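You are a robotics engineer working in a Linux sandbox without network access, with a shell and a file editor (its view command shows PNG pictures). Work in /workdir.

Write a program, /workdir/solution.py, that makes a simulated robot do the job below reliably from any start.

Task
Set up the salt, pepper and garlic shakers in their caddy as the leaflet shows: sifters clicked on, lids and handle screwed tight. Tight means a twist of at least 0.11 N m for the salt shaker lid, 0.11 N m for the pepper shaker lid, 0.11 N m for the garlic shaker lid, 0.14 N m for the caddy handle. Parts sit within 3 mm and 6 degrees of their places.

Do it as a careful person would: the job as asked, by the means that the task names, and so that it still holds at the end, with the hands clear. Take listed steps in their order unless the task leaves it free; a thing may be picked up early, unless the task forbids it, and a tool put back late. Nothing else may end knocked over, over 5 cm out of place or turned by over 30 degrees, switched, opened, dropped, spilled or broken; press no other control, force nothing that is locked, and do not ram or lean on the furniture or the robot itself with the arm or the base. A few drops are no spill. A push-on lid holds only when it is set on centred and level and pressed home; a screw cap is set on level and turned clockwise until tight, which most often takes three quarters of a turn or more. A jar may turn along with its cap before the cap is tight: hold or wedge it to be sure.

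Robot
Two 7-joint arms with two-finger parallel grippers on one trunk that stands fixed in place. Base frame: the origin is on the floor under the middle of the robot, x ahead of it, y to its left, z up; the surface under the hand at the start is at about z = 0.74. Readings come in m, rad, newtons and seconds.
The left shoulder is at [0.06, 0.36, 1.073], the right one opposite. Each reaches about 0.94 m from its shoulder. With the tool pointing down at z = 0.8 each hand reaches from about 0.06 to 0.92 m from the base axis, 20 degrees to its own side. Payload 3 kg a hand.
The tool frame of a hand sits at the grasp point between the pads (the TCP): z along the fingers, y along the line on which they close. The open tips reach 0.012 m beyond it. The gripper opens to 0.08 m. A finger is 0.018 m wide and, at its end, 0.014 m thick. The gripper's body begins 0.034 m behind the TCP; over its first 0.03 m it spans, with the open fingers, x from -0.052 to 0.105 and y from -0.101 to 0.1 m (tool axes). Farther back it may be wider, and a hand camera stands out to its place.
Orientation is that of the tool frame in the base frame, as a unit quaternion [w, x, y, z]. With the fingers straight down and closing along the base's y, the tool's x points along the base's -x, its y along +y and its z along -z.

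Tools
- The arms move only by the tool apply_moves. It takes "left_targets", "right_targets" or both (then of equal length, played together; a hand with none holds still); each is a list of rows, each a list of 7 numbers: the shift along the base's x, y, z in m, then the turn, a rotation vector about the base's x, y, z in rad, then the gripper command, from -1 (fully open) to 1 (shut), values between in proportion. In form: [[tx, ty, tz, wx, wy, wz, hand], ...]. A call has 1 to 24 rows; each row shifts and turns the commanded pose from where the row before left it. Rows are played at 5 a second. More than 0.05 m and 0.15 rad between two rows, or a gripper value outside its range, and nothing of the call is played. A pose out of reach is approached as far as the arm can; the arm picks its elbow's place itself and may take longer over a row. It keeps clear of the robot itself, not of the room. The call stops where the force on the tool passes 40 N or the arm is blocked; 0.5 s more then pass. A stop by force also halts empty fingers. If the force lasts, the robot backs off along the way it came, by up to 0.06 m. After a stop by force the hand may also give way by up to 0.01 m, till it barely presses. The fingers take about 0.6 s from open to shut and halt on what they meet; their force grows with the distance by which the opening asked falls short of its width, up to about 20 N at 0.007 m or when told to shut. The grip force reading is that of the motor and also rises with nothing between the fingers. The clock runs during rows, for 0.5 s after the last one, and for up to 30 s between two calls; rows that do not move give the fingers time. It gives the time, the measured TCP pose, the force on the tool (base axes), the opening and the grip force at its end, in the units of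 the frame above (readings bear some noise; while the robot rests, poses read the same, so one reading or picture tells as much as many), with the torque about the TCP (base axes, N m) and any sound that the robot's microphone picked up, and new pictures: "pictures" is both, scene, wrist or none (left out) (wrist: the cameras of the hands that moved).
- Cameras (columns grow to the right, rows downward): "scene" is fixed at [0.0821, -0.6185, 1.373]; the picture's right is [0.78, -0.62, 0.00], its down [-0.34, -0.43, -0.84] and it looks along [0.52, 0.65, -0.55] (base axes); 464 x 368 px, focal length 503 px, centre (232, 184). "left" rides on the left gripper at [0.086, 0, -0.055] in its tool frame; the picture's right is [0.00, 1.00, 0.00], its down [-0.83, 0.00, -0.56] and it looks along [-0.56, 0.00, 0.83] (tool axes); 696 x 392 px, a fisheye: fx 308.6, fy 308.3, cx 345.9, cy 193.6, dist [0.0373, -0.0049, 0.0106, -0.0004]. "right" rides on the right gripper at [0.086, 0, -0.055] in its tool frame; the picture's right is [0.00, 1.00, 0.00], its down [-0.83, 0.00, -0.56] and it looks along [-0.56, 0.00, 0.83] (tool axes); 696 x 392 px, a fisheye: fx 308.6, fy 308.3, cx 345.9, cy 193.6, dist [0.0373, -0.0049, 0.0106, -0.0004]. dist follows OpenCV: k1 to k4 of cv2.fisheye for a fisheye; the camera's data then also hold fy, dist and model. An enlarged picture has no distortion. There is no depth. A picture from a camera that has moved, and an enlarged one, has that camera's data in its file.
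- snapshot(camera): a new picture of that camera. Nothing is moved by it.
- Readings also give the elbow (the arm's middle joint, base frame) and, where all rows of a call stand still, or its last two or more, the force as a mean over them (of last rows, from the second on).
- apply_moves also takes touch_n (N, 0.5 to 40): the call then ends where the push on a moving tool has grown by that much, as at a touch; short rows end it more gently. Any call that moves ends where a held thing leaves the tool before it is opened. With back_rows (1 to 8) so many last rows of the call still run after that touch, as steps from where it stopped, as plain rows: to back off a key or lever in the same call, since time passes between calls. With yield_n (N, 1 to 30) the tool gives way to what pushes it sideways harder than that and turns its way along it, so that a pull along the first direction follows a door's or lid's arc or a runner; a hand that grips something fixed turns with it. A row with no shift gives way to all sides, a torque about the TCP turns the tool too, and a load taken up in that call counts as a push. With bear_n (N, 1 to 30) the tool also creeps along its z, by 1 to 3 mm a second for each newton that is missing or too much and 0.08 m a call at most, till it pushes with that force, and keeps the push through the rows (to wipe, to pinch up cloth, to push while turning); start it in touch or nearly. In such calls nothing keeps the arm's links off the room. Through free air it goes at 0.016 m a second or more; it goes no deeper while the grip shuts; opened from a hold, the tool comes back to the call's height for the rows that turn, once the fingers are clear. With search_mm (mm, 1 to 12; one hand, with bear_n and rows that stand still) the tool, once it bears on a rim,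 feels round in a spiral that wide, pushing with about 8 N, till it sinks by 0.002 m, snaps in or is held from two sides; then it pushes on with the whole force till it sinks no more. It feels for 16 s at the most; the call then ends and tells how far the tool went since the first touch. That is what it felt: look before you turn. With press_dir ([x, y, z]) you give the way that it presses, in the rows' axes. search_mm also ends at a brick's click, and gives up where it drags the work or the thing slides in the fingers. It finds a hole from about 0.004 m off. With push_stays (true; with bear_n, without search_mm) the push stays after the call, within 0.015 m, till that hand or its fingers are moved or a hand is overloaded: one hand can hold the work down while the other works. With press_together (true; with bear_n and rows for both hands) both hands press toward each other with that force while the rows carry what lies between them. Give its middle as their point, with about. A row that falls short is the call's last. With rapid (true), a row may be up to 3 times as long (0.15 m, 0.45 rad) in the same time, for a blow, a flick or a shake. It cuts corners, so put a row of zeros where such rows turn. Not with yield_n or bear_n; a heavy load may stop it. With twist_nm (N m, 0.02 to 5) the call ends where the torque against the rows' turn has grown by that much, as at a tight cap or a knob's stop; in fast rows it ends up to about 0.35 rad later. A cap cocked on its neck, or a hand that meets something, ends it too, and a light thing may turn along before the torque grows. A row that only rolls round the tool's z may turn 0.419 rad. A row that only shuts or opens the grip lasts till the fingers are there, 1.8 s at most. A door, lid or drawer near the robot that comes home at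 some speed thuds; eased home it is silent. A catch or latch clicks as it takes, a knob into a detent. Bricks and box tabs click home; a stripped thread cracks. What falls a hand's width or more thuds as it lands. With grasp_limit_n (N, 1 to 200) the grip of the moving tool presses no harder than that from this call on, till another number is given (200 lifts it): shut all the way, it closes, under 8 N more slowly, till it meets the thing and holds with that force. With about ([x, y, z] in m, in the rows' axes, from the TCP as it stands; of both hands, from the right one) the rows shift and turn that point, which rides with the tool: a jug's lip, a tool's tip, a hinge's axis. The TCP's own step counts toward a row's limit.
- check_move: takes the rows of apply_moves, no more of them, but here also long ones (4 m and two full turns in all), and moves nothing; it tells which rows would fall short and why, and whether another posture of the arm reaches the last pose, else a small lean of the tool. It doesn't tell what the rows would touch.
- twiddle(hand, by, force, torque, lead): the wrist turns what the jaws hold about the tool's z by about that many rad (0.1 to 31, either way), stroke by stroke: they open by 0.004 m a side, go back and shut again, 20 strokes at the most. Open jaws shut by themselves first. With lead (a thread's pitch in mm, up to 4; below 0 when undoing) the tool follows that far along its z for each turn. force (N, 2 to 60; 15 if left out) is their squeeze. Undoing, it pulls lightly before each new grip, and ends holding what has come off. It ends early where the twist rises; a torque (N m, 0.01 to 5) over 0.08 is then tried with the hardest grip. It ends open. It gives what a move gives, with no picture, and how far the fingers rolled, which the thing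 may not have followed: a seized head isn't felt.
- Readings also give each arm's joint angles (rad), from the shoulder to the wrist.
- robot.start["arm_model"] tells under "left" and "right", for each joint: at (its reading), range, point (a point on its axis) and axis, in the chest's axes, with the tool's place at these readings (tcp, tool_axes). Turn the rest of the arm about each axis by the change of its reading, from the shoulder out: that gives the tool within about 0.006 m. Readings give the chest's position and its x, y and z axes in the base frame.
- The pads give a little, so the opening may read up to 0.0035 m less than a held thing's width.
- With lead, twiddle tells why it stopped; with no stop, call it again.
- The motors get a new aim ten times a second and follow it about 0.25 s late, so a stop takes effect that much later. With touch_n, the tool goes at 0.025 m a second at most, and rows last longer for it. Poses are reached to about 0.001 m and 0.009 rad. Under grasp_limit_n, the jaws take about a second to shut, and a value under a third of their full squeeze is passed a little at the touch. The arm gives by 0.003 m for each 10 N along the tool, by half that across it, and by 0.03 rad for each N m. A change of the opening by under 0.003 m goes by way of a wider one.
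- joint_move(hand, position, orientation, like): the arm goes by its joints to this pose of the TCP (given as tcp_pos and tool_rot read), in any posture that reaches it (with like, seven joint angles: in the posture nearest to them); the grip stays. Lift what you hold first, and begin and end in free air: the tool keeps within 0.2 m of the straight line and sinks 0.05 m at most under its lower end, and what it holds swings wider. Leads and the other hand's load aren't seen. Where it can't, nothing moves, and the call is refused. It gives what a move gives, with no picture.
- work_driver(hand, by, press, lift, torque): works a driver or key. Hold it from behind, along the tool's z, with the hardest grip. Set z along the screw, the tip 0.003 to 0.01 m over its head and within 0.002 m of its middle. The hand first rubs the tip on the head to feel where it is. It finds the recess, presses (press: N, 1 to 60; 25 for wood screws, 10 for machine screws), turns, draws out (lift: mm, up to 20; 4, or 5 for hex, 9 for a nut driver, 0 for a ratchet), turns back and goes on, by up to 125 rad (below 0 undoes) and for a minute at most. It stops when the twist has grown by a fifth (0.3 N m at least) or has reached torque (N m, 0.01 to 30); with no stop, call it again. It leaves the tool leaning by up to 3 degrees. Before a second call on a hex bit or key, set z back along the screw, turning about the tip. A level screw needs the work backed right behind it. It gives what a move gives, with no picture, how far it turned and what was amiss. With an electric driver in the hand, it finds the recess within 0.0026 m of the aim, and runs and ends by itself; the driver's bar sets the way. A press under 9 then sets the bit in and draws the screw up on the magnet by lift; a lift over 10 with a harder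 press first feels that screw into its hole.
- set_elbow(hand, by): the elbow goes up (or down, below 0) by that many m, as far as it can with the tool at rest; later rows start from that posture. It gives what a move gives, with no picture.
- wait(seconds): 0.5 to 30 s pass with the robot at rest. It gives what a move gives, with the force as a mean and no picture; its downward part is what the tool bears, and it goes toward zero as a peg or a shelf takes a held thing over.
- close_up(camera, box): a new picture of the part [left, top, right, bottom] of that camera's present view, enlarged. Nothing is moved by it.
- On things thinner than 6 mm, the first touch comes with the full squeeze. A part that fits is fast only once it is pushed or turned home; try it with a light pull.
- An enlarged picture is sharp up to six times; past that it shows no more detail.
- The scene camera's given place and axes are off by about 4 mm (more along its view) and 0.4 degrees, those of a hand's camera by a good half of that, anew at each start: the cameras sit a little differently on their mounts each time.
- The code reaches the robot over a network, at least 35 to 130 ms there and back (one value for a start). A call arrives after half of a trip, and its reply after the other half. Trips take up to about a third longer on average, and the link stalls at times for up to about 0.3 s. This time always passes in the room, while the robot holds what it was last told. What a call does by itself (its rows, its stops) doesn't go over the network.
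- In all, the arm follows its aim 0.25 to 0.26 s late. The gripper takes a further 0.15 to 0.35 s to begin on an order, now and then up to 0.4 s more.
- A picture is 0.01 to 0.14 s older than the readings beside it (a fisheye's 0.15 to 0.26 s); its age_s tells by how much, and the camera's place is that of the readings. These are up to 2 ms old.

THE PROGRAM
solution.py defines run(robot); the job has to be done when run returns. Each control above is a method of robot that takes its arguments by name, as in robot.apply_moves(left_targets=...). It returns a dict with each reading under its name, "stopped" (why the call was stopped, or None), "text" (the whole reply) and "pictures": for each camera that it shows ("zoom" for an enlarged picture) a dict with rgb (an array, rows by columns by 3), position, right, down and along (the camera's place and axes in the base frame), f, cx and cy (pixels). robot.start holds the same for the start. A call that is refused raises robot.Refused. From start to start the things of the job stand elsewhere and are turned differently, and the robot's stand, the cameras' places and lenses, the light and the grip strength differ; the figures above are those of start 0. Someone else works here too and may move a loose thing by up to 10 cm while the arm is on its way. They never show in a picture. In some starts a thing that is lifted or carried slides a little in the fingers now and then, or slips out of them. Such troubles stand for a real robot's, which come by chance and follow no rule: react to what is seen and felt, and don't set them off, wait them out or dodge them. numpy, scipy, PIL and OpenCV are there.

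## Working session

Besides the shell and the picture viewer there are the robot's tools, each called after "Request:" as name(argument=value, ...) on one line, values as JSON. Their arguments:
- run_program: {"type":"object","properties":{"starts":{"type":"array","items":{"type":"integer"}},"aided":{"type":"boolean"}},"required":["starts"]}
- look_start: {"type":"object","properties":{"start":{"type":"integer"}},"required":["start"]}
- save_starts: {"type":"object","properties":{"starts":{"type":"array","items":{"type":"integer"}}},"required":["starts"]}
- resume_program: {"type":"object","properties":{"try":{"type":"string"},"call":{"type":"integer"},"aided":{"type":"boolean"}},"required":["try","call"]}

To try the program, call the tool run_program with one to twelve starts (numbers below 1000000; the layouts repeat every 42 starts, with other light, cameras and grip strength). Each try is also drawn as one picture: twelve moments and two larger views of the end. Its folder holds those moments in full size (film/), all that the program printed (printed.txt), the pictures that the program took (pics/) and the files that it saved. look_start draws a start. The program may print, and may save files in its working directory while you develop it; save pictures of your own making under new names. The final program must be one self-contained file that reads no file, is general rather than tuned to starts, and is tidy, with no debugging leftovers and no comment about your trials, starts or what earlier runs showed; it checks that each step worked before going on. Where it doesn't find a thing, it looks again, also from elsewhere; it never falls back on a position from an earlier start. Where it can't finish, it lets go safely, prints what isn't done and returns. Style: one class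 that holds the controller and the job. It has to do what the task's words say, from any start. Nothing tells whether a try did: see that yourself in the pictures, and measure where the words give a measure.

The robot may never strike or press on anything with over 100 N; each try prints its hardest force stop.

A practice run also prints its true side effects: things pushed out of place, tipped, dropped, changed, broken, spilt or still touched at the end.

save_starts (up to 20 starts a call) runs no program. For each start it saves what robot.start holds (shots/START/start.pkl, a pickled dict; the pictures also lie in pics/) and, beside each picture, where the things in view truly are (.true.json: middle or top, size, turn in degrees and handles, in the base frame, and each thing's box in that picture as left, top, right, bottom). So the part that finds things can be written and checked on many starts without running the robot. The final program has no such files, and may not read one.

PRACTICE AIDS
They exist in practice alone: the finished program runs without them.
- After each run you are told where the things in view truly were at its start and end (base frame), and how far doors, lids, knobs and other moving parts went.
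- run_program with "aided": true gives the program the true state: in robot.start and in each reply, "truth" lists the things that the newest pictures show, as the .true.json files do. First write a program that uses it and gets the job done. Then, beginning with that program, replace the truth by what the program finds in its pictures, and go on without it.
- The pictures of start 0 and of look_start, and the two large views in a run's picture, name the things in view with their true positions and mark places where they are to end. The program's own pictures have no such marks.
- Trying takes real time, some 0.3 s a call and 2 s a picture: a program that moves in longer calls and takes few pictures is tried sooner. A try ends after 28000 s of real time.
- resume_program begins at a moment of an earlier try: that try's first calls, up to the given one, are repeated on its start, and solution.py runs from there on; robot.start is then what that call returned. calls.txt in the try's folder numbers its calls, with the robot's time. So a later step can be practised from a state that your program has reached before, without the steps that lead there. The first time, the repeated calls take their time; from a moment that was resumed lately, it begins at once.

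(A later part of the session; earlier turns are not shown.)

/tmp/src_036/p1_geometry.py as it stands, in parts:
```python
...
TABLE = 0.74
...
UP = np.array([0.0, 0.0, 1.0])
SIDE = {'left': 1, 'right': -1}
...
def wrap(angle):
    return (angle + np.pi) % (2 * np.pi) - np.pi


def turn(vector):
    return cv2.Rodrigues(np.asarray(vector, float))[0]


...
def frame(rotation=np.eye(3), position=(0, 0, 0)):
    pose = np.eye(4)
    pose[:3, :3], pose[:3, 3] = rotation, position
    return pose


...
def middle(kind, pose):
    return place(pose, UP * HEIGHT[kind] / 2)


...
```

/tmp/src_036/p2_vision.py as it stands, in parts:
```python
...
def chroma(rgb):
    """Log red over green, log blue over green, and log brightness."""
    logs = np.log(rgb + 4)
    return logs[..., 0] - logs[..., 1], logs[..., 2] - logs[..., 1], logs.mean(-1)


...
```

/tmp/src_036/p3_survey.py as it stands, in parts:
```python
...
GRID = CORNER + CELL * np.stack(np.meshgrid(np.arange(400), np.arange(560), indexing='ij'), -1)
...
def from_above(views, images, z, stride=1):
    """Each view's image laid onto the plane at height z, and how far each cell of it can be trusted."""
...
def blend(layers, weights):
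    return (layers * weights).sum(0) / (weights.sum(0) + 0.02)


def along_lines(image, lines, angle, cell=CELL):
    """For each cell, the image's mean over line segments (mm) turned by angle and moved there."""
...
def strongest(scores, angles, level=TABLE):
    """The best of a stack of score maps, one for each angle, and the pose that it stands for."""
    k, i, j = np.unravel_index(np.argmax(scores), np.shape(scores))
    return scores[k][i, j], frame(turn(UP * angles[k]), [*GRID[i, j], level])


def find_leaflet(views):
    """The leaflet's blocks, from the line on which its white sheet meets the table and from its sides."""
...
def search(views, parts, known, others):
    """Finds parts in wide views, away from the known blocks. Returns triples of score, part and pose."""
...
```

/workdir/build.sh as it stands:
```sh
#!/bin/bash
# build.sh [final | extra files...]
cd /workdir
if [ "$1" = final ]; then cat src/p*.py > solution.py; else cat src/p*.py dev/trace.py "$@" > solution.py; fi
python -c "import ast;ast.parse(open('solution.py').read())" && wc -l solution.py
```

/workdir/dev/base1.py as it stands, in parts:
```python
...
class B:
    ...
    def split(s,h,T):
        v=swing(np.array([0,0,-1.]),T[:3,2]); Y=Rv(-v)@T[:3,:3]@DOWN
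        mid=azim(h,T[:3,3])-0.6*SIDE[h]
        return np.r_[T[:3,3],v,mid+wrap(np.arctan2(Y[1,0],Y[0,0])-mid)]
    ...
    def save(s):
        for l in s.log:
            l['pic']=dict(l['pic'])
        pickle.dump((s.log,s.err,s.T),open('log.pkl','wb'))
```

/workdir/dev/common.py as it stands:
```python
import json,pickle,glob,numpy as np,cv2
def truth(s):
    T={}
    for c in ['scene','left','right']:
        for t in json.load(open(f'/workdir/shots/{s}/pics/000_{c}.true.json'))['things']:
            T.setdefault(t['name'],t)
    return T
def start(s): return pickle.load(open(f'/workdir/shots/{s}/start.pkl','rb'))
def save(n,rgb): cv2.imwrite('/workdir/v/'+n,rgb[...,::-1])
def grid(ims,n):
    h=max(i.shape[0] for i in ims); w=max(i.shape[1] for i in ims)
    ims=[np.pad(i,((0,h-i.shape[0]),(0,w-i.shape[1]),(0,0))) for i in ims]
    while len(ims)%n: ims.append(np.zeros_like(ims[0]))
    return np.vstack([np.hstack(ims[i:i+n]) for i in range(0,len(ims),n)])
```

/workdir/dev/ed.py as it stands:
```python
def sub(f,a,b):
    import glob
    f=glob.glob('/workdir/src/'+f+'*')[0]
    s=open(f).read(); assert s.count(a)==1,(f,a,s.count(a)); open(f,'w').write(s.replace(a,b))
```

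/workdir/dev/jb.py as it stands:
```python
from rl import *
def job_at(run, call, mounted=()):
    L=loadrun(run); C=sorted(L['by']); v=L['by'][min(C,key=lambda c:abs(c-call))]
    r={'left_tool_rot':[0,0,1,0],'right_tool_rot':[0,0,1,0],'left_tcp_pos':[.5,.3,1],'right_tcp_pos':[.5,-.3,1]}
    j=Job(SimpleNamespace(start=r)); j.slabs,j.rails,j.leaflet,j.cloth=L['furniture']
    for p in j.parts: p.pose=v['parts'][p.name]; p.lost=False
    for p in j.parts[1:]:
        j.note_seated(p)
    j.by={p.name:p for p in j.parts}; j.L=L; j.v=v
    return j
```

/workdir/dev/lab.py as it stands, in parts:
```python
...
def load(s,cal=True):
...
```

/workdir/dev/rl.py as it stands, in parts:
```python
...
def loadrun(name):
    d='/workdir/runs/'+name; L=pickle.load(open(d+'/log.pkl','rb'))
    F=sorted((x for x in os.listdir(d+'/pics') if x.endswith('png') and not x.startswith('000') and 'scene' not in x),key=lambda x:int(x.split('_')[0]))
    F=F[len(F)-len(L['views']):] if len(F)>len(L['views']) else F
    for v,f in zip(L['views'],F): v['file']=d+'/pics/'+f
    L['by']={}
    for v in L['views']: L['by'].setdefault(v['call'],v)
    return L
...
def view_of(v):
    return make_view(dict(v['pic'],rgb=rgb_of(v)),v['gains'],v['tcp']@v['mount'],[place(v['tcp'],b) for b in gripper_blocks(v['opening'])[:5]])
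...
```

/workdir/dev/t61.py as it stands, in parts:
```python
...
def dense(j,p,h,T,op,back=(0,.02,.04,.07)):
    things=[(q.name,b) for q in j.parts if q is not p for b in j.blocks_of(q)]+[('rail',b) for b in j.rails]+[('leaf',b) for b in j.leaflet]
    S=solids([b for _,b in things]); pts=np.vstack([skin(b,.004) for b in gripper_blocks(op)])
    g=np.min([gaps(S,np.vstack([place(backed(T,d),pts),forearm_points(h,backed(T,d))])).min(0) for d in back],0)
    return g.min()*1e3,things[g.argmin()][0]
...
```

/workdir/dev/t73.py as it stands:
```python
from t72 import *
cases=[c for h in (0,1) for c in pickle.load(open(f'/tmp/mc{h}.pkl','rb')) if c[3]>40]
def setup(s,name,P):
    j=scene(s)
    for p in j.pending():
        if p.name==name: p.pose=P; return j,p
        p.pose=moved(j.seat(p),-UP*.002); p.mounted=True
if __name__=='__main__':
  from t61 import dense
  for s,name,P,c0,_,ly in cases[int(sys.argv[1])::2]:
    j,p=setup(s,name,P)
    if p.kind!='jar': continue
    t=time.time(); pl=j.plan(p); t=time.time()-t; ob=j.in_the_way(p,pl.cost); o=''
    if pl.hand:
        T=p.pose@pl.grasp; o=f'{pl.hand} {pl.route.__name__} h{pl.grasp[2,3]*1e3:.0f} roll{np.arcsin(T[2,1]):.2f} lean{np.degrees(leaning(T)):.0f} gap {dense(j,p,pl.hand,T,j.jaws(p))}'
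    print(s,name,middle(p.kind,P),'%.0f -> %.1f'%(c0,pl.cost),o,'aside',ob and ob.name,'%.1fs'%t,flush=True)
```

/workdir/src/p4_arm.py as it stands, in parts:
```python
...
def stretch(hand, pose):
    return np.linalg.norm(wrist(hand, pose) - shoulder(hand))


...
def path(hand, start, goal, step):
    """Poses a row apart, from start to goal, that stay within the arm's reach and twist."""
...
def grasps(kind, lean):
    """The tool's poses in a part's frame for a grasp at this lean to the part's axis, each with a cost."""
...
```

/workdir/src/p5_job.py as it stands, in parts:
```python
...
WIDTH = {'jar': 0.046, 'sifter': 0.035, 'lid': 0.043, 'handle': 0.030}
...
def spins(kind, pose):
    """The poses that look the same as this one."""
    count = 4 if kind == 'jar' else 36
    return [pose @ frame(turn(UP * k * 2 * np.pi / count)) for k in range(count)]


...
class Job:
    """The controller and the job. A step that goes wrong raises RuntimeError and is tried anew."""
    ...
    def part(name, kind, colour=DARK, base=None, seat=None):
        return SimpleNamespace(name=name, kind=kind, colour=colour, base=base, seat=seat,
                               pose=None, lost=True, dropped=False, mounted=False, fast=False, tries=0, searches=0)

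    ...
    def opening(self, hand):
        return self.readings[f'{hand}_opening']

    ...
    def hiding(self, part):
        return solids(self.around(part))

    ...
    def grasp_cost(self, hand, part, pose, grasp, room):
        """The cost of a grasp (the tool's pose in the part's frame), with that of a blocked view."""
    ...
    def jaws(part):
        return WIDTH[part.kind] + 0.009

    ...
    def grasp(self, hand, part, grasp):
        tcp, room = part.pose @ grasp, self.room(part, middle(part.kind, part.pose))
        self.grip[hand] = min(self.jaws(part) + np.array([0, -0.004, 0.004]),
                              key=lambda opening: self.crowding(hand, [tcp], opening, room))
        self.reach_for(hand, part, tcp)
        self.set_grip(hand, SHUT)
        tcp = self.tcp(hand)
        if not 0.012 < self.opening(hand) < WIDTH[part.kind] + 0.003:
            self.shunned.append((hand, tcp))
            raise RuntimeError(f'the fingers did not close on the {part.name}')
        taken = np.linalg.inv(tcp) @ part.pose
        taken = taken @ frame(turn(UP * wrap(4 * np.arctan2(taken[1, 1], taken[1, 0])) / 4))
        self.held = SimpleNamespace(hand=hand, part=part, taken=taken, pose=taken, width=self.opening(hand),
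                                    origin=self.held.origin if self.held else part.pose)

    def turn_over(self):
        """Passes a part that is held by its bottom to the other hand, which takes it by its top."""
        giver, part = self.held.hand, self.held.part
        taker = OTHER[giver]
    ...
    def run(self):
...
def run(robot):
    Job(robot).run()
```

```bash
cd /workdir/dev && cat > t75.py <<'E'
from rl import *
def survey_views(r):
    L=loadrun(r); return [view_of(v) for v in L['views'][:6]]
if __name__=='__main__':
  ims=[]
  for r in ('033_start185','040_start232','039_start232'):
    views=survey_views(r); white=[]
    for view in views:
        a,b,light=chroma(view.rgb); white.append(((np.hypot(a,b)<0.15)&(light>np.median(light)-0.5)).astype('f4'))
    lay,w=from_above(views,white,TABLE); paper=blend(lay,w)
    rgb=blend(from_above(views,[v.rgb for v in views],TABLE)[0],w[...,None])
    ims.append(np.hstack([np.clip(rgb,0,255).astype('u1')[::-1,::-1],np.dstack([(paper*255).astype('u1')]*3)[::-1,::-1]]))
    angles=np.radians(np.arange(-30,31,1.5))
    sheet=[((x,-205),(x,205)) for x in (4,10)]
    around=[((x,-205),(x,205)) for x in (-4,-10)]+[((4,y),(12,y)) for y in range(-260,261) if abs(y)>230]
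    S=np.array([along_lines(paper,sheet,a)-along_lines(paper,around,a) for a in angles])
    s,p=strongest(S,angles); S[:,GRID[...,0]>1.02]=0; s2,p2=strongest(S,angles); print(r,s,p[:2,3],s2,p2[:2,3])
  save('a.png',np.vstack(ims))
E
OMP_NUM_THREADS=1 python t75.py
```

```text
033_start185 0.66023993 [1.0925 0.4875] 0.63239014 [0.89   0.0175]
040_start232 0.66895074 [ 1.095 -0.42 ] 0.65987164 [0.15   0.0775]
039_start232 0.692346 [0.885  0.1075] 0.692346 [0.885  0.1075]
```

View /workdir/v/a.png

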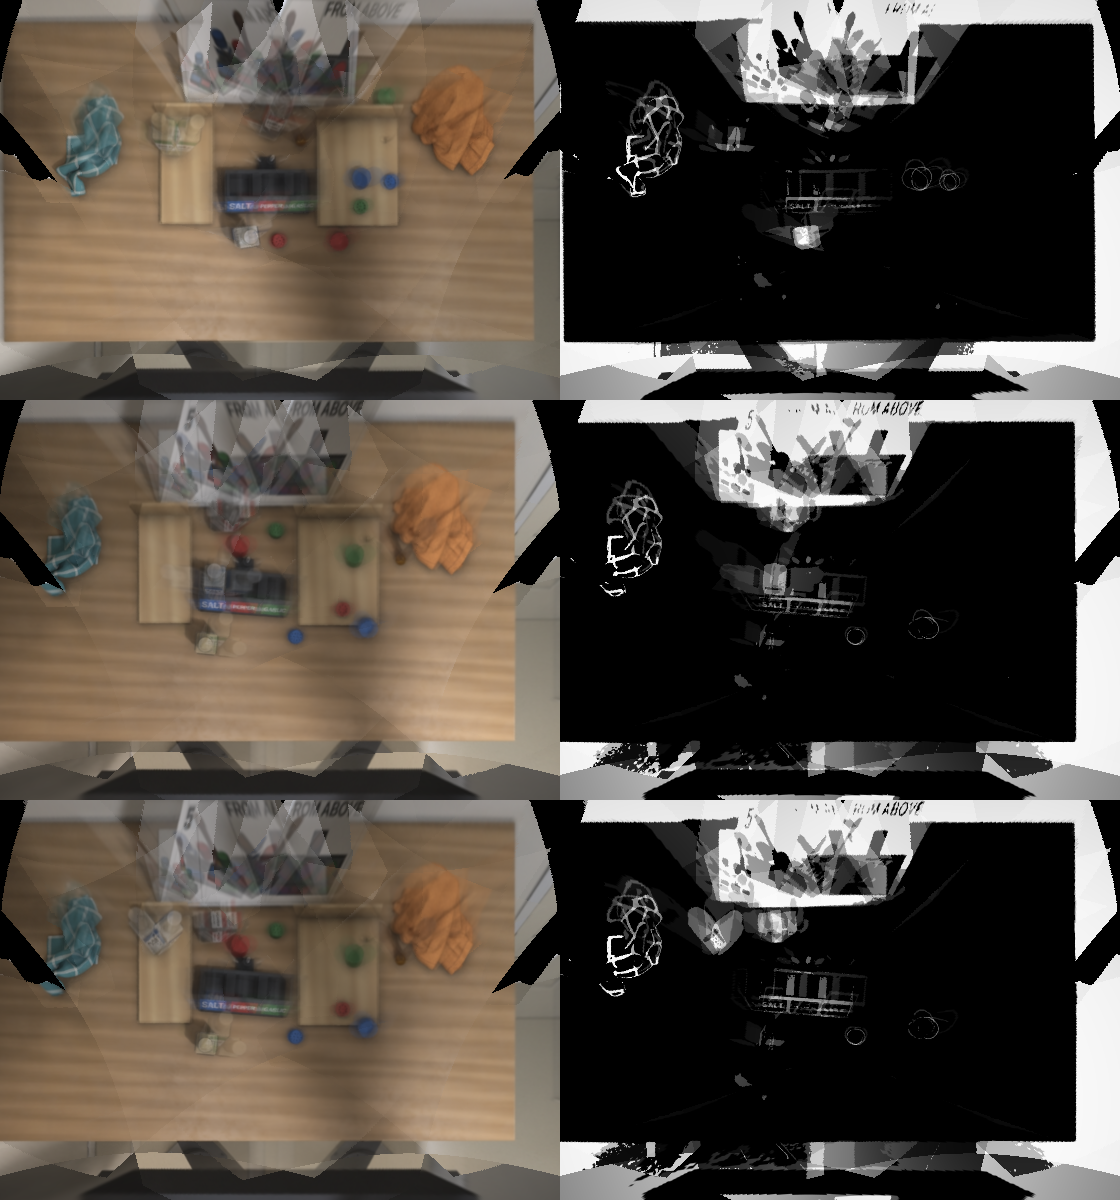

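```bash
cd /workdir && python - <<'E'
import sys; sys.path.insert(0,'dev')
from ed import sub
sub('p3', '''def from_above(views''', '''def on_table(points):
    return (np.abs(points[..., :2] - [0.65, 0]) < [0.4, 0.66]).all(-1)


def from_above(views''')
sub('p3', '''    score, pose = strongest([along_lines(paper, sheet, a) - along_lines(paper, around, a) for a in angles], angles)
''', '''    scores = np.array([along_lines(paper, sheet, a) - along_lines(paper, around, a) for a in angles])
    score, pose = strongest(scores * on_table(GRID), angles)
''')
sub('p3', '''        on_table = (np.abs(points[..., :2] - [0.65, 0]) < [0.4, 0.66]).all(-1)
        return on_table & (gaps''', '''        return on_table(points) & (gaps''')
E
cat > dev/t76.py <<'E'
from t75 import *
import re
st0=strongest; last=[]
def strongest(S,*a):
    s,p=st0(S,*a); S=np.array(S); far=(np.abs(GRID[...,0]-p[0,3])>.05)|(np.abs(GRID[...,1]-p[1,3])>.25)
    s2,p2=st0(S*far,*a); last.append((s,s2,p2[:2,3])); return s,p
import rl; rl.strongest=strongest
R=[f.split('/')[-2] for f in sorted(glob.glob('/workdir/runs/0[34]*/log.pkl')) if '/034' not in f]
for r in R[int(sys.argv[1])::2]:
    L=loadrun(r); views=[view_of(v) for v in L['views'][:6]]; last.clear()
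    b=find_leaflet(views)[0]; o=L['furniture'][2][0]; s,s2,p2=last[0]
    d=np.abs(b-o).max()
    print(r,'%.2f %.2f'%(s,s2),p2,'foot',(b[0]+b[1])[:2]/2,'change %.0f'%(d*1e3),flush=True)
E
cd dev; (OMP_NUM_THREADS=1 timeout 400 python t76.py 0 > /tmp/a0.txt 2>&1 &) ; OMP_NUM_THREADS=1 timeout 400 python t76.py 1 > /tmp/a1.txt 2>&1; sleep 5; cat /tmp/a0.txt /tmp/a1.txt > /tmp/a.txt; wc -l /tmp/a.txt; echo lowest; sort -k2 -n /tmp/a.txt | head -5; echo rivals; sort -k3 -n -r /tmp/a.txt | head -5; echo changed; grep -v 'change [0-5]$' /tmp/a.txt
```

```text
63 /tmp/a.txt
lowest
033_start185 0.63 0.46 [ 0.2525 -0.4775] foot [0.888  0.0225] change 409
040_start232 0.63 0.50 [ 0.2525 -0.485 ] foot [0.8855 0.093 ] change 528
039_start232 0.69 0.49 [ 0.2525 -0.4825] foot [0.883  0.0935] change 0
032_start176 0.70 0.47 [ 0.2525 -0.48  ] foot [0.888 0.063] change 0
033_start190 0.70 0.45 [ 0.2525 -0.4775] foot [0.883  0.0915] change 0
rivals
032_start174 0.89 0.81 [1.0425 0.4325] foot [ 0.8379 -0.0746] change 0
036_start210 0.82 0.80 [1.04  0.445] foot [ 0.8402 -0.0624] change 0
031_start132 0.90 0.80 [1.0425 0.445 ] foot [ 0.8378 -0.0741] change 0
033_start183 0.87 0.78 [1.04   0.4775] foot [ 0.833 -0.02 ] change 0
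035_start197 0.88 0.75 [ 1.0425 -0.43  ] foot [0.833  0.0986] change 0
changed
033_start185 0.63 0.46 [ 0.2525 -0.4775] foot [0.888  0.0225] change 409
040_start232 0.63 0.50 [ 0.2525 -0.485 ] foot [0.8855 0.093 ] change 528
```

```bash
cd /workdir && python - <<'E'
import sys; sys.path.insert(0,'dev')
from ed import sub
sub('p3', '''    around = [((x, -205), (x, 205)) for x in (-4, -10)] + [((4, y), (12, y)) for y in range(-260, 261) if abs(y) > 230]
    scores = np.array([along_lines(paper, sheet, a) - along_lines(paper, around, a) for a in angles])
''', '''    front = [((x, -205), (x, 205)) for x in (-4, -10)]
    sides = [[((x, 230 * side), (x, 260 * side)) for x in (4, 7, 10)] for side in SIDE.values()]
    scores = np.array([along_lines(paper, sheet, a) - along_lines(paper, front, a) / 2
                       - np.max([along_lines(paper, side, a) for side in sides], 0) for a in angles])
''')
E
cd dev; (OMP_NUM_THREADS=1 timeout 400 python t76.py 0 > /tmp/a0.txt 2>&1 &) ; OMP_NUM_THREADS=1 timeout 400 python t76.py 1 > /tmp/a1.txt 2>&1; sleep 5; cat /tmp/a0.txt /tmp/a1.txt > /tmp/a.txt; wc -l /tmp/a.txt; echo lowest; sort -k2 -n /tmp/a.txt | head -5; echo rivals; sort -k3 -n -r /tmp/a.txt | head -5; echo changed; grep -v 'change [0-5]$' /tmp/a.txt
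```

```text
63 /tmp/a.txt
lowest
033_start185 0.65 0.53 [ 0.255  -0.5025] foot [0.888 0.023] change 409
036_start204 0.65 0.54 [ 0.2525 -0.4775] foot [ 0.9422 -0.0441] change 6
040_start232 0.66 0.54 [ 0.2525 -0.49  ] foot [0.8855 0.093 ] change 528
035_start202 0.70 0.52 [ 0.2525 -0.4825] foot [0.893 0.04 ] change 3
039_start232 0.70 0.53 [ 0.2525 -0.49  ] foot [0.883  0.0935] change 0
rivals
033_start182 0.95 0.62 [ 1.04 -0.46] foot [0.8354 0.1144] change 0
033_start181 0.83 0.60 [ 1.0425 -0.48  ] foot [0.8355 0.1065] change 0
035_start198 0.94 0.59 [ 1.0475 -0.4475] foot [0.843  0.1265] change 0
035_start197 0.89 0.59 [ 1.0425 -0.4975] foot [0.8331 0.0981] change 1
035_start191 0.85 0.59 [ 1.0425 -0.4475] foot [0.8455 0.124 ] change 0
changed
033_start185 0.65 0.53 [ 0.255  -0.5025] foot [0.888 0.023] change 409
036_start204 0.65 0.54 [ 0.2525 -0.4775] foot [ 0.9422 -0.0441] change 6
040_start232 0.66 0.54 [ 0.2525 -0.49  ] foot [0.8855 0.093 ] change 528
```

```bash
cd /workdir && python - <<'E'
import sys; sys.path.insert(0,'dev')
from ed import sub
sub('p3', '''def on_table(points):
    return (np.abs(points[..., :2] - [0.65, 0]) < [0.4, 0.66]).all(-1)
''', '''def on_table(points, margins=0):
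    return (np.abs(points[..., :2] - [0.65, 0]) + margins < [0.4, 0.66]).all(-1)
''')
sub('p3', 'scores * on_table(GRID), angles', 'scores * on_table(GRID, [0.02, 0.3]), angles')
E
cd dev; (OMP_NUM_THREADS=1 timeout 400 python t76.py 0 > /tmp/a0.txt 2>&1 &) ; OMP_NUM_THREADS=1 timeout 400 python t76.py 1 > /tmp/a1.txt 2>&1; sleep 5; cat /tmp/a0.txt /tmp/a1.txt > /tmp/a.txt; wc -l /tmp/a.txt; echo lowest; sort -k2 -n /tmp/a.txt | head -5; echo rivals; sort -k3 -n -r /tmp/a.txt | head -5; echo changed; grep -v 'change [0-5]$' /tmp/a.txt
cat > t77.py <<'E'
# boards and rails across tries of the same layout
from rl import *
import re
rows={}
for f in sorted(glob.glob('/workdir/runs/0[234]*/log.pkl')):
    r=f.split('/')[-2]
    if r[:3]=='034' or r[:3]<'028': continue
    L=pickle.load(open(f,'rb')); s=int(re.search(r'start(\d+)',r)[1])
    T={t['name']:t for t in truth(s%42)} if isinstance(truth(s%42),list) else truth(s%42)
    out=[]
    for slab,n in zip(L['furniture'][0],('shaker lid board','shaker jar board')):
        if n in T: out.append(np.linalg.norm(slab.mean(0)[:2]-np.array(T[n]['centre'])[:2])*1e3)
    rows[r]=max(out) if out else -1
print(len(rows),sorted(((round(v,1),k) for k,v in rows.items()),reverse=True)[:6])
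E
OMP_NUM_THREADS=1 python t77.py
```

```text
63 /tmp/a.txt
lowest
033_start185 0.65 0.35 [ 1.01 -0.11] foot [0.888 0.023] change 409
036_start204 0.65 0.49 [0.2725 0.11  ] foot [ 0.9422 -0.0441] change 6
040_start232 0.66 0.42 [ 1.01 -0.09] foot [0.8855 0.093 ] change 528
035_start202 0.70 0.38 [0.945  0.1825] foot [0.893 0.04 ] change 3
039_start232 0.70 0.41 [ 1.01  -0.095] foot [0.883  0.0935] change 0
rivals
035_start196 0.85 0.50 [0.2725 0.0925] foot [0.943 0.025] change 0
036_start204 0.65 0.49 [0.2725 0.11  ] foot [ 0.9422 -0.0441] change 6
033_start184 0.77 0.49 [ 0.2775 -0.0875] foot [0.948  0.0235] change 1
035_start200 0.86 0.46 [ 1.015  -0.0825] foot [0.8905 0.0775] change 0
032_start179 0.81 0.45 [ 1.025 -0.085] foot [0.8955 0.0775] change 0
changed
033_start185 0.65 0.35 [ 1.01 -0.11] foot [0.888 0.023] change 409
036_start204 0.65 0.49 [0.2725 0.11  ] foot [ 0.9422 -0.0441] change 6
040_start232 0.66 0.42 [ 1.01 -0.09] foot [0.8855 0.093 ] change 528
76 [(np.float64(17.1), '033_start182'), (np.float64(12.5), '033_start180'), (np.float64(12.5), '032_start178'), (np.float64(10.3), '028_start125'), (np.float64(10.0), '036_start209'), (np.float64(10.0), '036_start203')]
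```

```bash
cd /workdir && sed -i 's/on_table(GRID, \[0.02, 0.3\])/on_table(GRID, [0.04, 0.3])/' src/p3_survey.py && cd dev && cat > t77.py <<'E'
from rl import *
import re
rows=[]
for f in sorted(glob.glob('/workdir/runs/0[234]*/log.pkl')):
    r=f.split('/')[-2]
    if r[:3]=='034' or r[:3]<'028': continue
    L=pickle.load(open(f,'rb')); s=int(re.search(r'start(\d+)',r)[1])
    T={t['name']:t for t in truth(s%42)} if isinstance(truth(s%42),list) else truth(s%42)
    for slab,n in zip(L['furniture'][0],('shaker lid board','shaker jar board')):
        if n in T:
            d=slab[4]-slab[0]; e=(slab.mean(0)[:2]-np.array(T[n]['centre'])[:2])*1e3
            rows.append((np.hypot(*e),r,n,e.round(1),round(np.degrees(np.arctan2(d[1],d[0]))-90-T[n]['yaw'],1)))
for n in ('lid','jar'): print(n,np.median([x[3] for x in rows if n in x[2]],0),np.percentile([x[0] for x in rows if n in x[2]],[50,90]))
for x in sorted(rows,key=lambda x:-x[0])[:8]: print(*x[1:])
E
OMP_NUM_THREADS=1 python t77.py
```

```text
lid [ 0.  -0.5] [0.5    2.5495]
jar [-0.25  0.  ] [1.5    4.1395]
033_start182 shaker jar board [17.   1.5] 0.5
032_start178 shaker jar board [-12.5   0. ] 0.0
033_start180 shaker jar board [-12.5   0. ] 0.0
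028_start125 shaker jar board [-10.   -2.5] 0.0
036_start203 shaker jar board [-10.    0.5] 0.0
036_start209 shaker jar board [-10.   0.] 0.0
028_start124 shaker lid board [-8.5  0.5] 0.5
032_start174 shaker jar board [-7.  1.] 1.0
```

```bash
cd /workdir && cat > dev/x8.py <<'E'

def experiment(job):
    pending = job.pending
    job.pending = lambda: [p for p in pending() if p.name in ('salt shaker', 'pepper shaker') and p.tries < 6]
    Job.run(job)
E
./build.sh dev/x8.py
```

```text
1878 solution.py
```

Request:
resume_program(try="038_start232", call=141)

```text
start 232: the program ran to its end; ended at 803 s after 88 calls; force stops 0; side effects: none; picture: runs/041_start232/film.png
truly, at the start (base frame, m): iron caddy middle [0.68, 0.09, 0.762], turned -94.0 degrees; salt shaker middle [0.781, 0.305, 0.795], turned 128.0 degrees; pepper shaker middle [0.814, 0.156, 0.763], turned 5.0 degrees; garlic shaker middle [0.543, 0.179, 0.786], turned 174.0 degrees; salt sifter middle [0.556, -0.04, 0.745], turned -54.0 degrees; salt shaker lid middle [0.578, -0.216, 0.761], turned -175.0 degrees; pepper sifter middle [0.622, -0.158, 0.754], turned 98.0 degrees; pepper shaker lid middle [0.774, 0.102, 0.753], turned 5.0 degrees; garlic sifter middle [0.818, 0.009, 0.745], turned -125.0 degrees; garlic shaker lid middle [0.746, -0.184, 0.762], turned -122.0 degrees; caddy handle middle [0.748, -0.302, 0.801], turned -154.0 degrees; shaker jar board middle [0.726, 0.288, 0.759], turned -90.0 degrees; shaker lid board middle [0.72, -0.147, 0.759], turned -90.0 degrees; teal towel middle [0.784, 0.503, 0.765], its own corners [[0.908, 0.478, 0.744], [0.811, 0.512, 0.741], [0.658, 0.552, 0.741], [0.808, 0.578, 0.741]], 19% lying open; orange t-shirt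 middle [0.826, -0.383, 0.772], its own corners (two of the hem, then the upper outer ends) [[0.819, -0.304, 0.741], [0.828, -0.376, 0.741], [0.726, -0.431, 0.741], [0.901, -0.328, 0.741]], the middle of its top edge [0.802, -0.467, 0.745], 20% lying open
truly, at the end (base frame, m): iron caddy middle [0.68, 0.09, 0.762], turned -94.0 degrees; salt shaker middle [0.677, 0.162, 0.797], turned 85.0 degrees; pepper shaker middle [0.843, 0.127, 0.763], turned 1.0 degrees; garlic shaker middle [0.543, 0.179, 0.786], turned 174.0 degrees; salt sifter middle [0.556, -0.04, 0.745], turned -54.0 degrees; salt shaker lid middle [0.578, -0.216, 0.761], turned -175.0 degrees; pepper sifter middle [0.622, -0.158, 0.754], turned 98.0 degrees; pepper shaker lid middle [0.774, 0.102, 0.753], turned 5.0 degrees; garlic sifter middle [0.818, 0.009, 0.745], turned -125.0 degrees; garlic shaker lid middle [0.746, -0.184, 0.762], turned -122.0 degrees; caddy handle middle [0.748, -0.302, 0.801], turned -154.0 degrees
Setback: the fingers did not close on the pepper shaker.
Setback: the fingers did not close on the pepper shaker.
Setback: the fingers did not close on the pepper shaker.
Setback: the fingers did not close on the pepper shaker.
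Setback: the fingers did not close on the pepper shaker.
Setback: the fingers did not close on the pepper shaker.
The shakers are in the caddy, the sifters are on, and the lids and the handle are tight.
```

```bash
cd /workdir; grep -vE "garlic sifter c|refit|joint_m" runs/041_start232/log.txt | grep -vE "^      |in_the_way|approach" | cut -c1-175 | awk '/ plan /{last=$0; next} /inspect/{ins=$0; next} {if(last){print last; last=""} if(ins){print ins; ins=""} print}' | head -50
```

```text
  #11 survey 
#11 [541] advance ======== salt shaker
#11 [541] advance ======== pepper shaker
  #16 plan pepper shaker c25.5 left lying_goals h28.0 lam90 lean15 tw-0.41 st0.681  2.2s
  #18 inspect at(840.4 126.3 761.9) t89.6 s0.82 
   #19 [588] apply_m left p[0.8372, 0.1447, 0.784] F[0.9, 0.1, -0.3] M[-0.01, -0.01, 0.0] w0.0585 
   #20 [589] apply_m left p[0.8374, 0.1444, 0.7754] F[0.4, 0.3, 0.1] M[-0.02, -0.01, 0.01] w0.0585 
  #20 reach_for off(-0.3 0.1 0.1)  
  #21 set_grip 0.0496  
!! #21 [590] grasp: the fingers did not close on the pepper shaker best 0.00
  #22 set_grip 0.0618  
#24 [595] advance ======== pepper shaker
  #28 plan pepper shaker c28.1 left lying_goals h25.5 lam-98 lean22 tw2.65 st0.660  2.5s
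  #30 inspect at(840.4 126.9 763.0) t90.0 s0.86 
   #31 [628] apply_m left p[0.8322, 0.145, 0.7907] F[-0.1, -0.8, -1.0] M[0.02, 0.0, -0.03] w0.0588 
   #32 [629] apply_m left p[0.8359, 0.1482, 0.7807] F[-0.2, -0.3, 0.9] M[0.01, 0.0, 0.02] w0.0588 
  #32 reach_for off(-0.1 1.0 -0.6)  
  #33 set_grip 0.0506  
!! #33 [630] grasp: the fingers did not close on the pepper shaker best 0.00
  #34 set_grip 0.0626  
#36 [635] advance ======== pepper shaker
  #40 plan pepper shaker c28.8 left lying_goals h26.2 lam98 lean17 tw-0.50 st0.675  2.6s
  #42 inspect at(840.9 125.7 761.5) t89.6 s0.80 
   #43 [670] apply_m left p[0.8345, 0.1463, 0.7808] F[0.0, -0.1, -0.9] M[0.0, 0.03, 0.02] w0.0585 
   #44 [671] apply_m left p[0.8389, 0.146, 0.7746] F[0.4, 0.2, -0.6] M[-0.02, 0.01, -0.02] w0.0585 
  #44 reach_for off(0.8 0.5 -0.2)  
  #45 set_grip 0.0498  
!! #45 [672] grasp: the fingers did not close on the pepper shaker best 0.00
  #46 set_grip 0.062  
#48 [677] advance ======== pepper shaker
  #52 plan pepper shaker c30.2 left lying_goals h25.5 lam-98 lean22 tw2.64 st0.661  2.5s
  #54 inspect at(841.8 126.6 763.0) t90.0 s0.81 
   #55 [711] apply_m left p[0.8334, 0.1445, 0.7895] F[-0.7, 0.6, 0.5] M[0.0, 0.0, 0.0] w0.0589 
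   #56 [712] apply_m left p[0.8384, 0.1475, 0.7812] F[0.4, 0.1, 0.4] M[0.01, 0.02, 0.0] w0.0589 
  #56 reach_for off(0.7 0.6 -0.1)  
  #57 set_grip 0.05  
!! #57 [713] grasp: the fingers did not close on the pepper shaker best 0.00
  #58 set_grip 0.062  
#60 [718] advance ======== pepper shaker
  #67 plan pepper shaker c32.3 left lying_goals h32.9 lam75 lean25 tw-0.24 st0.688  2.4s
  #69 inspect at(843.2 126.7 763.0) t90.0 s0.84 
   #70 [757] apply_m left p[0.8355, 0.138, 0.7896] F[0.0, 0.0, -0.2] M[-0.01, -0.04, 0.01] w0.0593 
   #71 [758] apply_m left p[0.8385, 0.1382, 0.7815] F[-0.4, 0.0, 0.1] M[0.0, 0.0, -0.03] w0.0593 
  #71 reach_for off(-1.2 -1.4 0.6)  
  #72 set_grip 0.0507  
!! #72 [759] grasp: the fingers did not close on the pepper shaker best 0.00
  #73 set_grip 0.0627  
#75 [764] advance ======== pepper shaker
  #78 plan pepper shaker c33.6 left lying_goals h20.7 lam112 lean30 tw-0.77 st0.657  2.0s
  #80 inspect at(842.8 126.3 763.0) t90.0 s0.80 
```

```bash
cd /workdir && python - <<'E'
import sys; sys.path.insert(0,'dev')
from ed import sub
sub('p5', '''        if not 0.012 < self.opening(hand) < WIDTH[part.kind] + 0.003:
            self.shunned.append((hand, tcp))
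            raise RuntimeError(f'the fingers did not close on the {part.name}')
        taken = np.linalg.inv(tcp) @ part.pose
        taken = taken @ frame(turn(UP * wrap(4 * np.arctan2(taken[1, 1], taken[1, 0])) / 4))
''', '''        taken = np.linalg.inv(tcp) @ part.pose
        roll = wrap(4 * np.arctan2(taken[1, 1], taken[1, 0])) / 4 * (part.kind == 'jar')
        if not 0.012 < self.opening(hand) < WIDTH[part.kind] + 0.003 + 0.015 * abs(roll):
            self.shunned.append((hand, tcp))
            raise RuntimeError(f'the fingers did not close on the {part.name}')
        if self.opening(hand) < WIDTH[part.kind] + 0.002:
            taken = taken @ frame(turn(UP * roll))      # the pads have turned a jar square to them
''')
E
./build.sh dev/x8.py
```

```text
1880 solution.py
```

Request:
resume_program(try="038_start232", call=141)

```text
start 232: the program ran to its end; ended at 695 s after 68 calls; force stops 0; side effects: none; picture: runs/042_start232/film.png
truly, at the start (base frame, m): iron caddy middle [0.68, 0.09, 0.762], turned -94.0 degrees; salt shaker middle [0.781, 0.305, 0.795], turned 128.0 degrees; pepper shaker middle [0.814, 0.156, 0.763], turned 5.0 degrees; garlic shaker middle [0.543, 0.179, 0.786], turned 174.0 degrees; salt sifter middle [0.556, -0.04, 0.745], turned -54.0 degrees; salt shaker lid middle [0.578, -0.216, 0.761], turned -175.0 degrees; pepper sifter middle [0.622, -0.158, 0.754], turned 98.0 degrees; pepper shaker lid middle [0.774, 0.102, 0.753], turned 5.0 degrees; garlic sifter middle [0.818, 0.009, 0.745], turned -125.0 degrees; garlic shaker lid middle [0.746, -0.184, 0.762], turned -122.0 degrees; caddy handle middle [0.748, -0.302, 0.801], turned -154.0 degrees; shaker jar board middle [0.726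, 0.288, 0.759], turned -90.0 degrees; shaker lid board middle [0.72, -0.147, 0.759], turned -90.0 degrees; teal towel middle [0.784, 0.503, 0.765], its own corners [[0.908, 0.478, 0.744], [0.811, 0.512, 0.741], [0.658, 0.552, 0.741], [0.808, 0.578, 0.741]], 19% lying open; orange t-shirt middle [0.826, -0.383, 0.772], its own corners (two of the hem, then the upper outer ends) [[0.819, -0.304, 0.741], [0.828, -0.376, 0.741], [0.726, -0.431, 0.741], [0.901, -0.328, 0.741]], the middle of its top edge [0.802, -0.467, 0.745], 20% lying open
truly, at the end (base frame, m): iron caddy middle [0.68, 0.09, 0.762], turned -94.0 degrees; salt shaker middle [0.677, 0.162, 0.797], turned 85.0 degrees; pepper shaker middle [0.671, 0.091, 0.797], turned -4.0 degrees; garlic shaker middle [0.543, 0.179, 0.786], turned 174.0 degrees; salt sifter middle [0.556, -0.04, 0.745], turned -54.0 degrees; salt shaker lid middle [0.578, -0.216, 0.761], turned -175.0 degrees; pepper sifter middle [0.622, -0.158, 0.754], turned 98.0 degrees; pepper shaker lid middle [0.774, 0.102, 0.753], turned 5.0 degrees; garlic sifter middle [0.818, 0.009, 0.745], turned -125.0 degrees; garlic shaker lid middle [0.746, -0.184, 0.762], turned -122.0 degrees; caddy handle middle [0.748, -0.302, 0.801], turned -154.0 degrees
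The shakers are in the caddy, the sifters are on, and the lids and the handle are tight.
```

```bash
cd /workdir; grep -vE "garlic sifter c|refit|joint_m" runs/042_start232/log.txt | grep -vE "^      |in_the_way|approach" | cut -c1-175 | awk '/ plan /{last=$0; next} /inspect/{ins=$0; next} {if(last){print last; last=""} if(ins){print ins; ins=""} print}' | head -50
```

```text
  #11 survey 
#11 [541] advance ======== salt shaker
#11 [541] advance ======== pepper shaker
  #16 plan pepper shaker c25.6 left lying_goals h28.0 lam90 lean15 tw-0.41 st0.682  1.9s
  #18 inspect at(841.0 125.2 760.7) t89.4 s0.81 
   #19 [588] apply_m left p[0.8369, 0.1424, 0.7817] F[0.0, 0.6, 1.0] M[-0.02, 0.01, 0.02] w0.0591 
   #20 [589] apply_m left p[0.8384, 0.1438, 0.7748] F[0.1, -0.7, 0.8] M[0.01, -0.01, -0.01] w0.0591 
  #20 reach_for off(0.1 0.6 0.8)  
  #21 set_grip 0.0501  
  #25 measure_held True at(482.2 61.3 918.0) t90.3 tcp-in-part(0.5 -16.6 29.4) axis[-0.9999 -0.0024  0.0117] s0.71 
   #27 [604] apply_m left p[0.4799, 0.0763, 0.7832] F[0.7, -1.7, -1.6] M[0.0, -0.01, 0.01] w0.0464 
   #28 [606] apply_m left p[0.4786, 0.0766, 0.7791] F[0.4, -0.1, 0.9] M[0.06, 0.02, 0.0] w0.0464 stopped in row 4 (left hand): touch
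  #28 lower True off(-0.9 0.0 -0.5)  
  #29 set_grip 0.079  
#30 [609] advance ======== pepper shaker
  #33 plan pepper shaker c6.3 left standing_goals h65.0 lam45 lean42 tw0.04 st0.556  2.8s
  #35 inspect at(479.0 59.8 763.0) t90.0 s0.84 
   #36 [631] apply_m left p[0.4786, 0.0358, 0.7699] F[-0.5, -0.6, 0.1] M[0.01, 0.01, 0.01] w0.0587 
   #37 [632] apply_m left p[0.4797, 0.0412, 0.763] F[0.3, 0.0, 0.4] M[-0.01, 0.01, 0.0] w0.0587 
  #37 reach_for off(0.9 0.4 -0.0)  
  #38 set_grip 0.0462  
  #42 measure_held True at(459.2 -122.2 940.2) t0.9 tcp-in-part(-0.1 -0.9 64.6) axis[-0.6966  0.0058 -0.7175] s0.72 
   #44 [648] apply_m left p[0.4566, -0.1182, 0.8102] F[0.5, 0.4, -1.1] M[0.0, -0.02, 0.03] w0.0462 
   #45 [649] apply_m left p[0.4627, -0.119, 0.8055] F[0.5, -0.7, 0.4] M[0.01, 0.0, -0.01] w0.0462 stopped in row 4 (left hand): touch
  #45 lower True off(2.6 0.1 0.9)  
  #46 set_grip 0.0788  
#47 [653] advance ======== pepper shaker
  #50 plan pepper shaker c0.6 left seat_goals h65.0 lam-0 lean0 tw0.09 st0.541  
  #52 inspect at(462.9 -118.1 786.0) t0.0 s0.82 
   #53 [669] apply_m left p[0.4635, -0.1167, 0.8137] F[0.3, 0.1, 0.0] M[0.02, -0.01, 0.01] w0.0588 
   #54 [670] apply_m left p[0.4627, -0.1189, 0.8057] F[0.9, -0.3, -0.4] M[0.03, 0.03, -0.02] w0.0588 
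  #54 reach_for off(-0.2 -0.8 0.7)  
  #55 set_grip 0.0459  
  #59 measure_held True at(669.4 91.6 940.3) t0.7 tcp-in-part(0.1 1.2 65.4) axis[ 0.0028  0.005  -1.    ] s0.80 
   #62 [682] apply_m left p[0.6721, 0.0884, 0.8493] F[-0.4, -0.7, -0.8] M[0.02, 0.01, -0.02] w0.0459 
   #63 [686] apply_m left p[0.6709, 0.0898, 0.8147] F[-0.7, 0.3, -0.5] M[0.03, 0.02, 0.0] w0.0459 
  #63 lower True off(0.2 0.5 -1.7)  
  #64 set_grip 0.0787  
  #66 check_seated at(671.2 90.5 797.3) t0.1 misfit(0.3 0.3) True s0.74 
truth {}
end 694.5 cpu 66 wall 265 elbow 0.38 0.38
```

```bash
cd /workdir && python - <<'E'
import sys; sys.path.insert(0,'dev')
from ed import sub
sub('p5', '''        if self.opening(hand) < WIDTH[part.kind] + 0.002:
            taken = taken @ frame(turn(UP * roll))      # the pads have turned a jar square to them
''', '''        taken = taken @ frame(turn(UP * roll))      # the pads turn a jar square to them
''')
E
./build.sh final; cd dev; cat > t78.py <<'E'
from t73 import *
from t61 import dense
for s,name,P,c0,_,ly in cases:
    j,p=setup(s,name,P)
    if p.kind in('jar','handle'): continue
    room=j.room(p,middle(p.kind,p.pose)); room.hiding=j.hiding(p); best=[]
    for h in SIDE:
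        for lean in np.radians(np.arange(-52.5,53,7.5)):
            for g,e in grasps(p.kind,lean):
                for sp in spins(p.kind,np.eye(4)):
                    c=j.grasp_cost(h,p,p.pose,sp@g,room)
                    if np.isfinite(c): best.append((c+e,h,lean,p.pose@sp@g))
    best.sort(key=first); print(s,name,middle(p.kind,P),len(best))
    for c,h,l,T in best[:2]: print('   %.0f'%c,h,'%.0f'%np.degrees(l),'st%.3f'%stretch(h,T),dense(j,p,h,T,j.jaws(p)))
E
OMP_NUM_THREADS=1 timeout 200 python t78.py
```

```text
1783 solution.py
16 pepper sifter [0.9193 0.0285 0.7455] 0
18 pepper sifter [ 0.8969 -0.114   0.7455] 193
   70 right 53 st0.710 (np.float64(-6.969310651590455), 'rail')
   72 right 53 st0.709 (np.float64(-6.969310651590455), 'rail')
28 salt shaker lid [ 0.8655 -0.0312  0.7535] 343
   40 right 30 st0.710 (np.float64(-0.6196495422715609), 'garlic shaker lid')
   54 right 30 st0.711 (np.float64(-1.9941221304640155), 'garlic shaker lid')
9 salt sifter [ 0.9804 -0.3669  0.7455] 0
11 pepper shaker lid [ 0.9722 -0.1843  0.7535] 0
```

```bash
cd /workdir && awk 'length>120' solution.py | wc -l; grep -cE "truth|pickle|open\(" solution.py; md5sum solution.py; cp -r src /tmp/src_043
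```

```text
0
0
dcde4ff95a9628dcef596894e401c27c  solution.py
```

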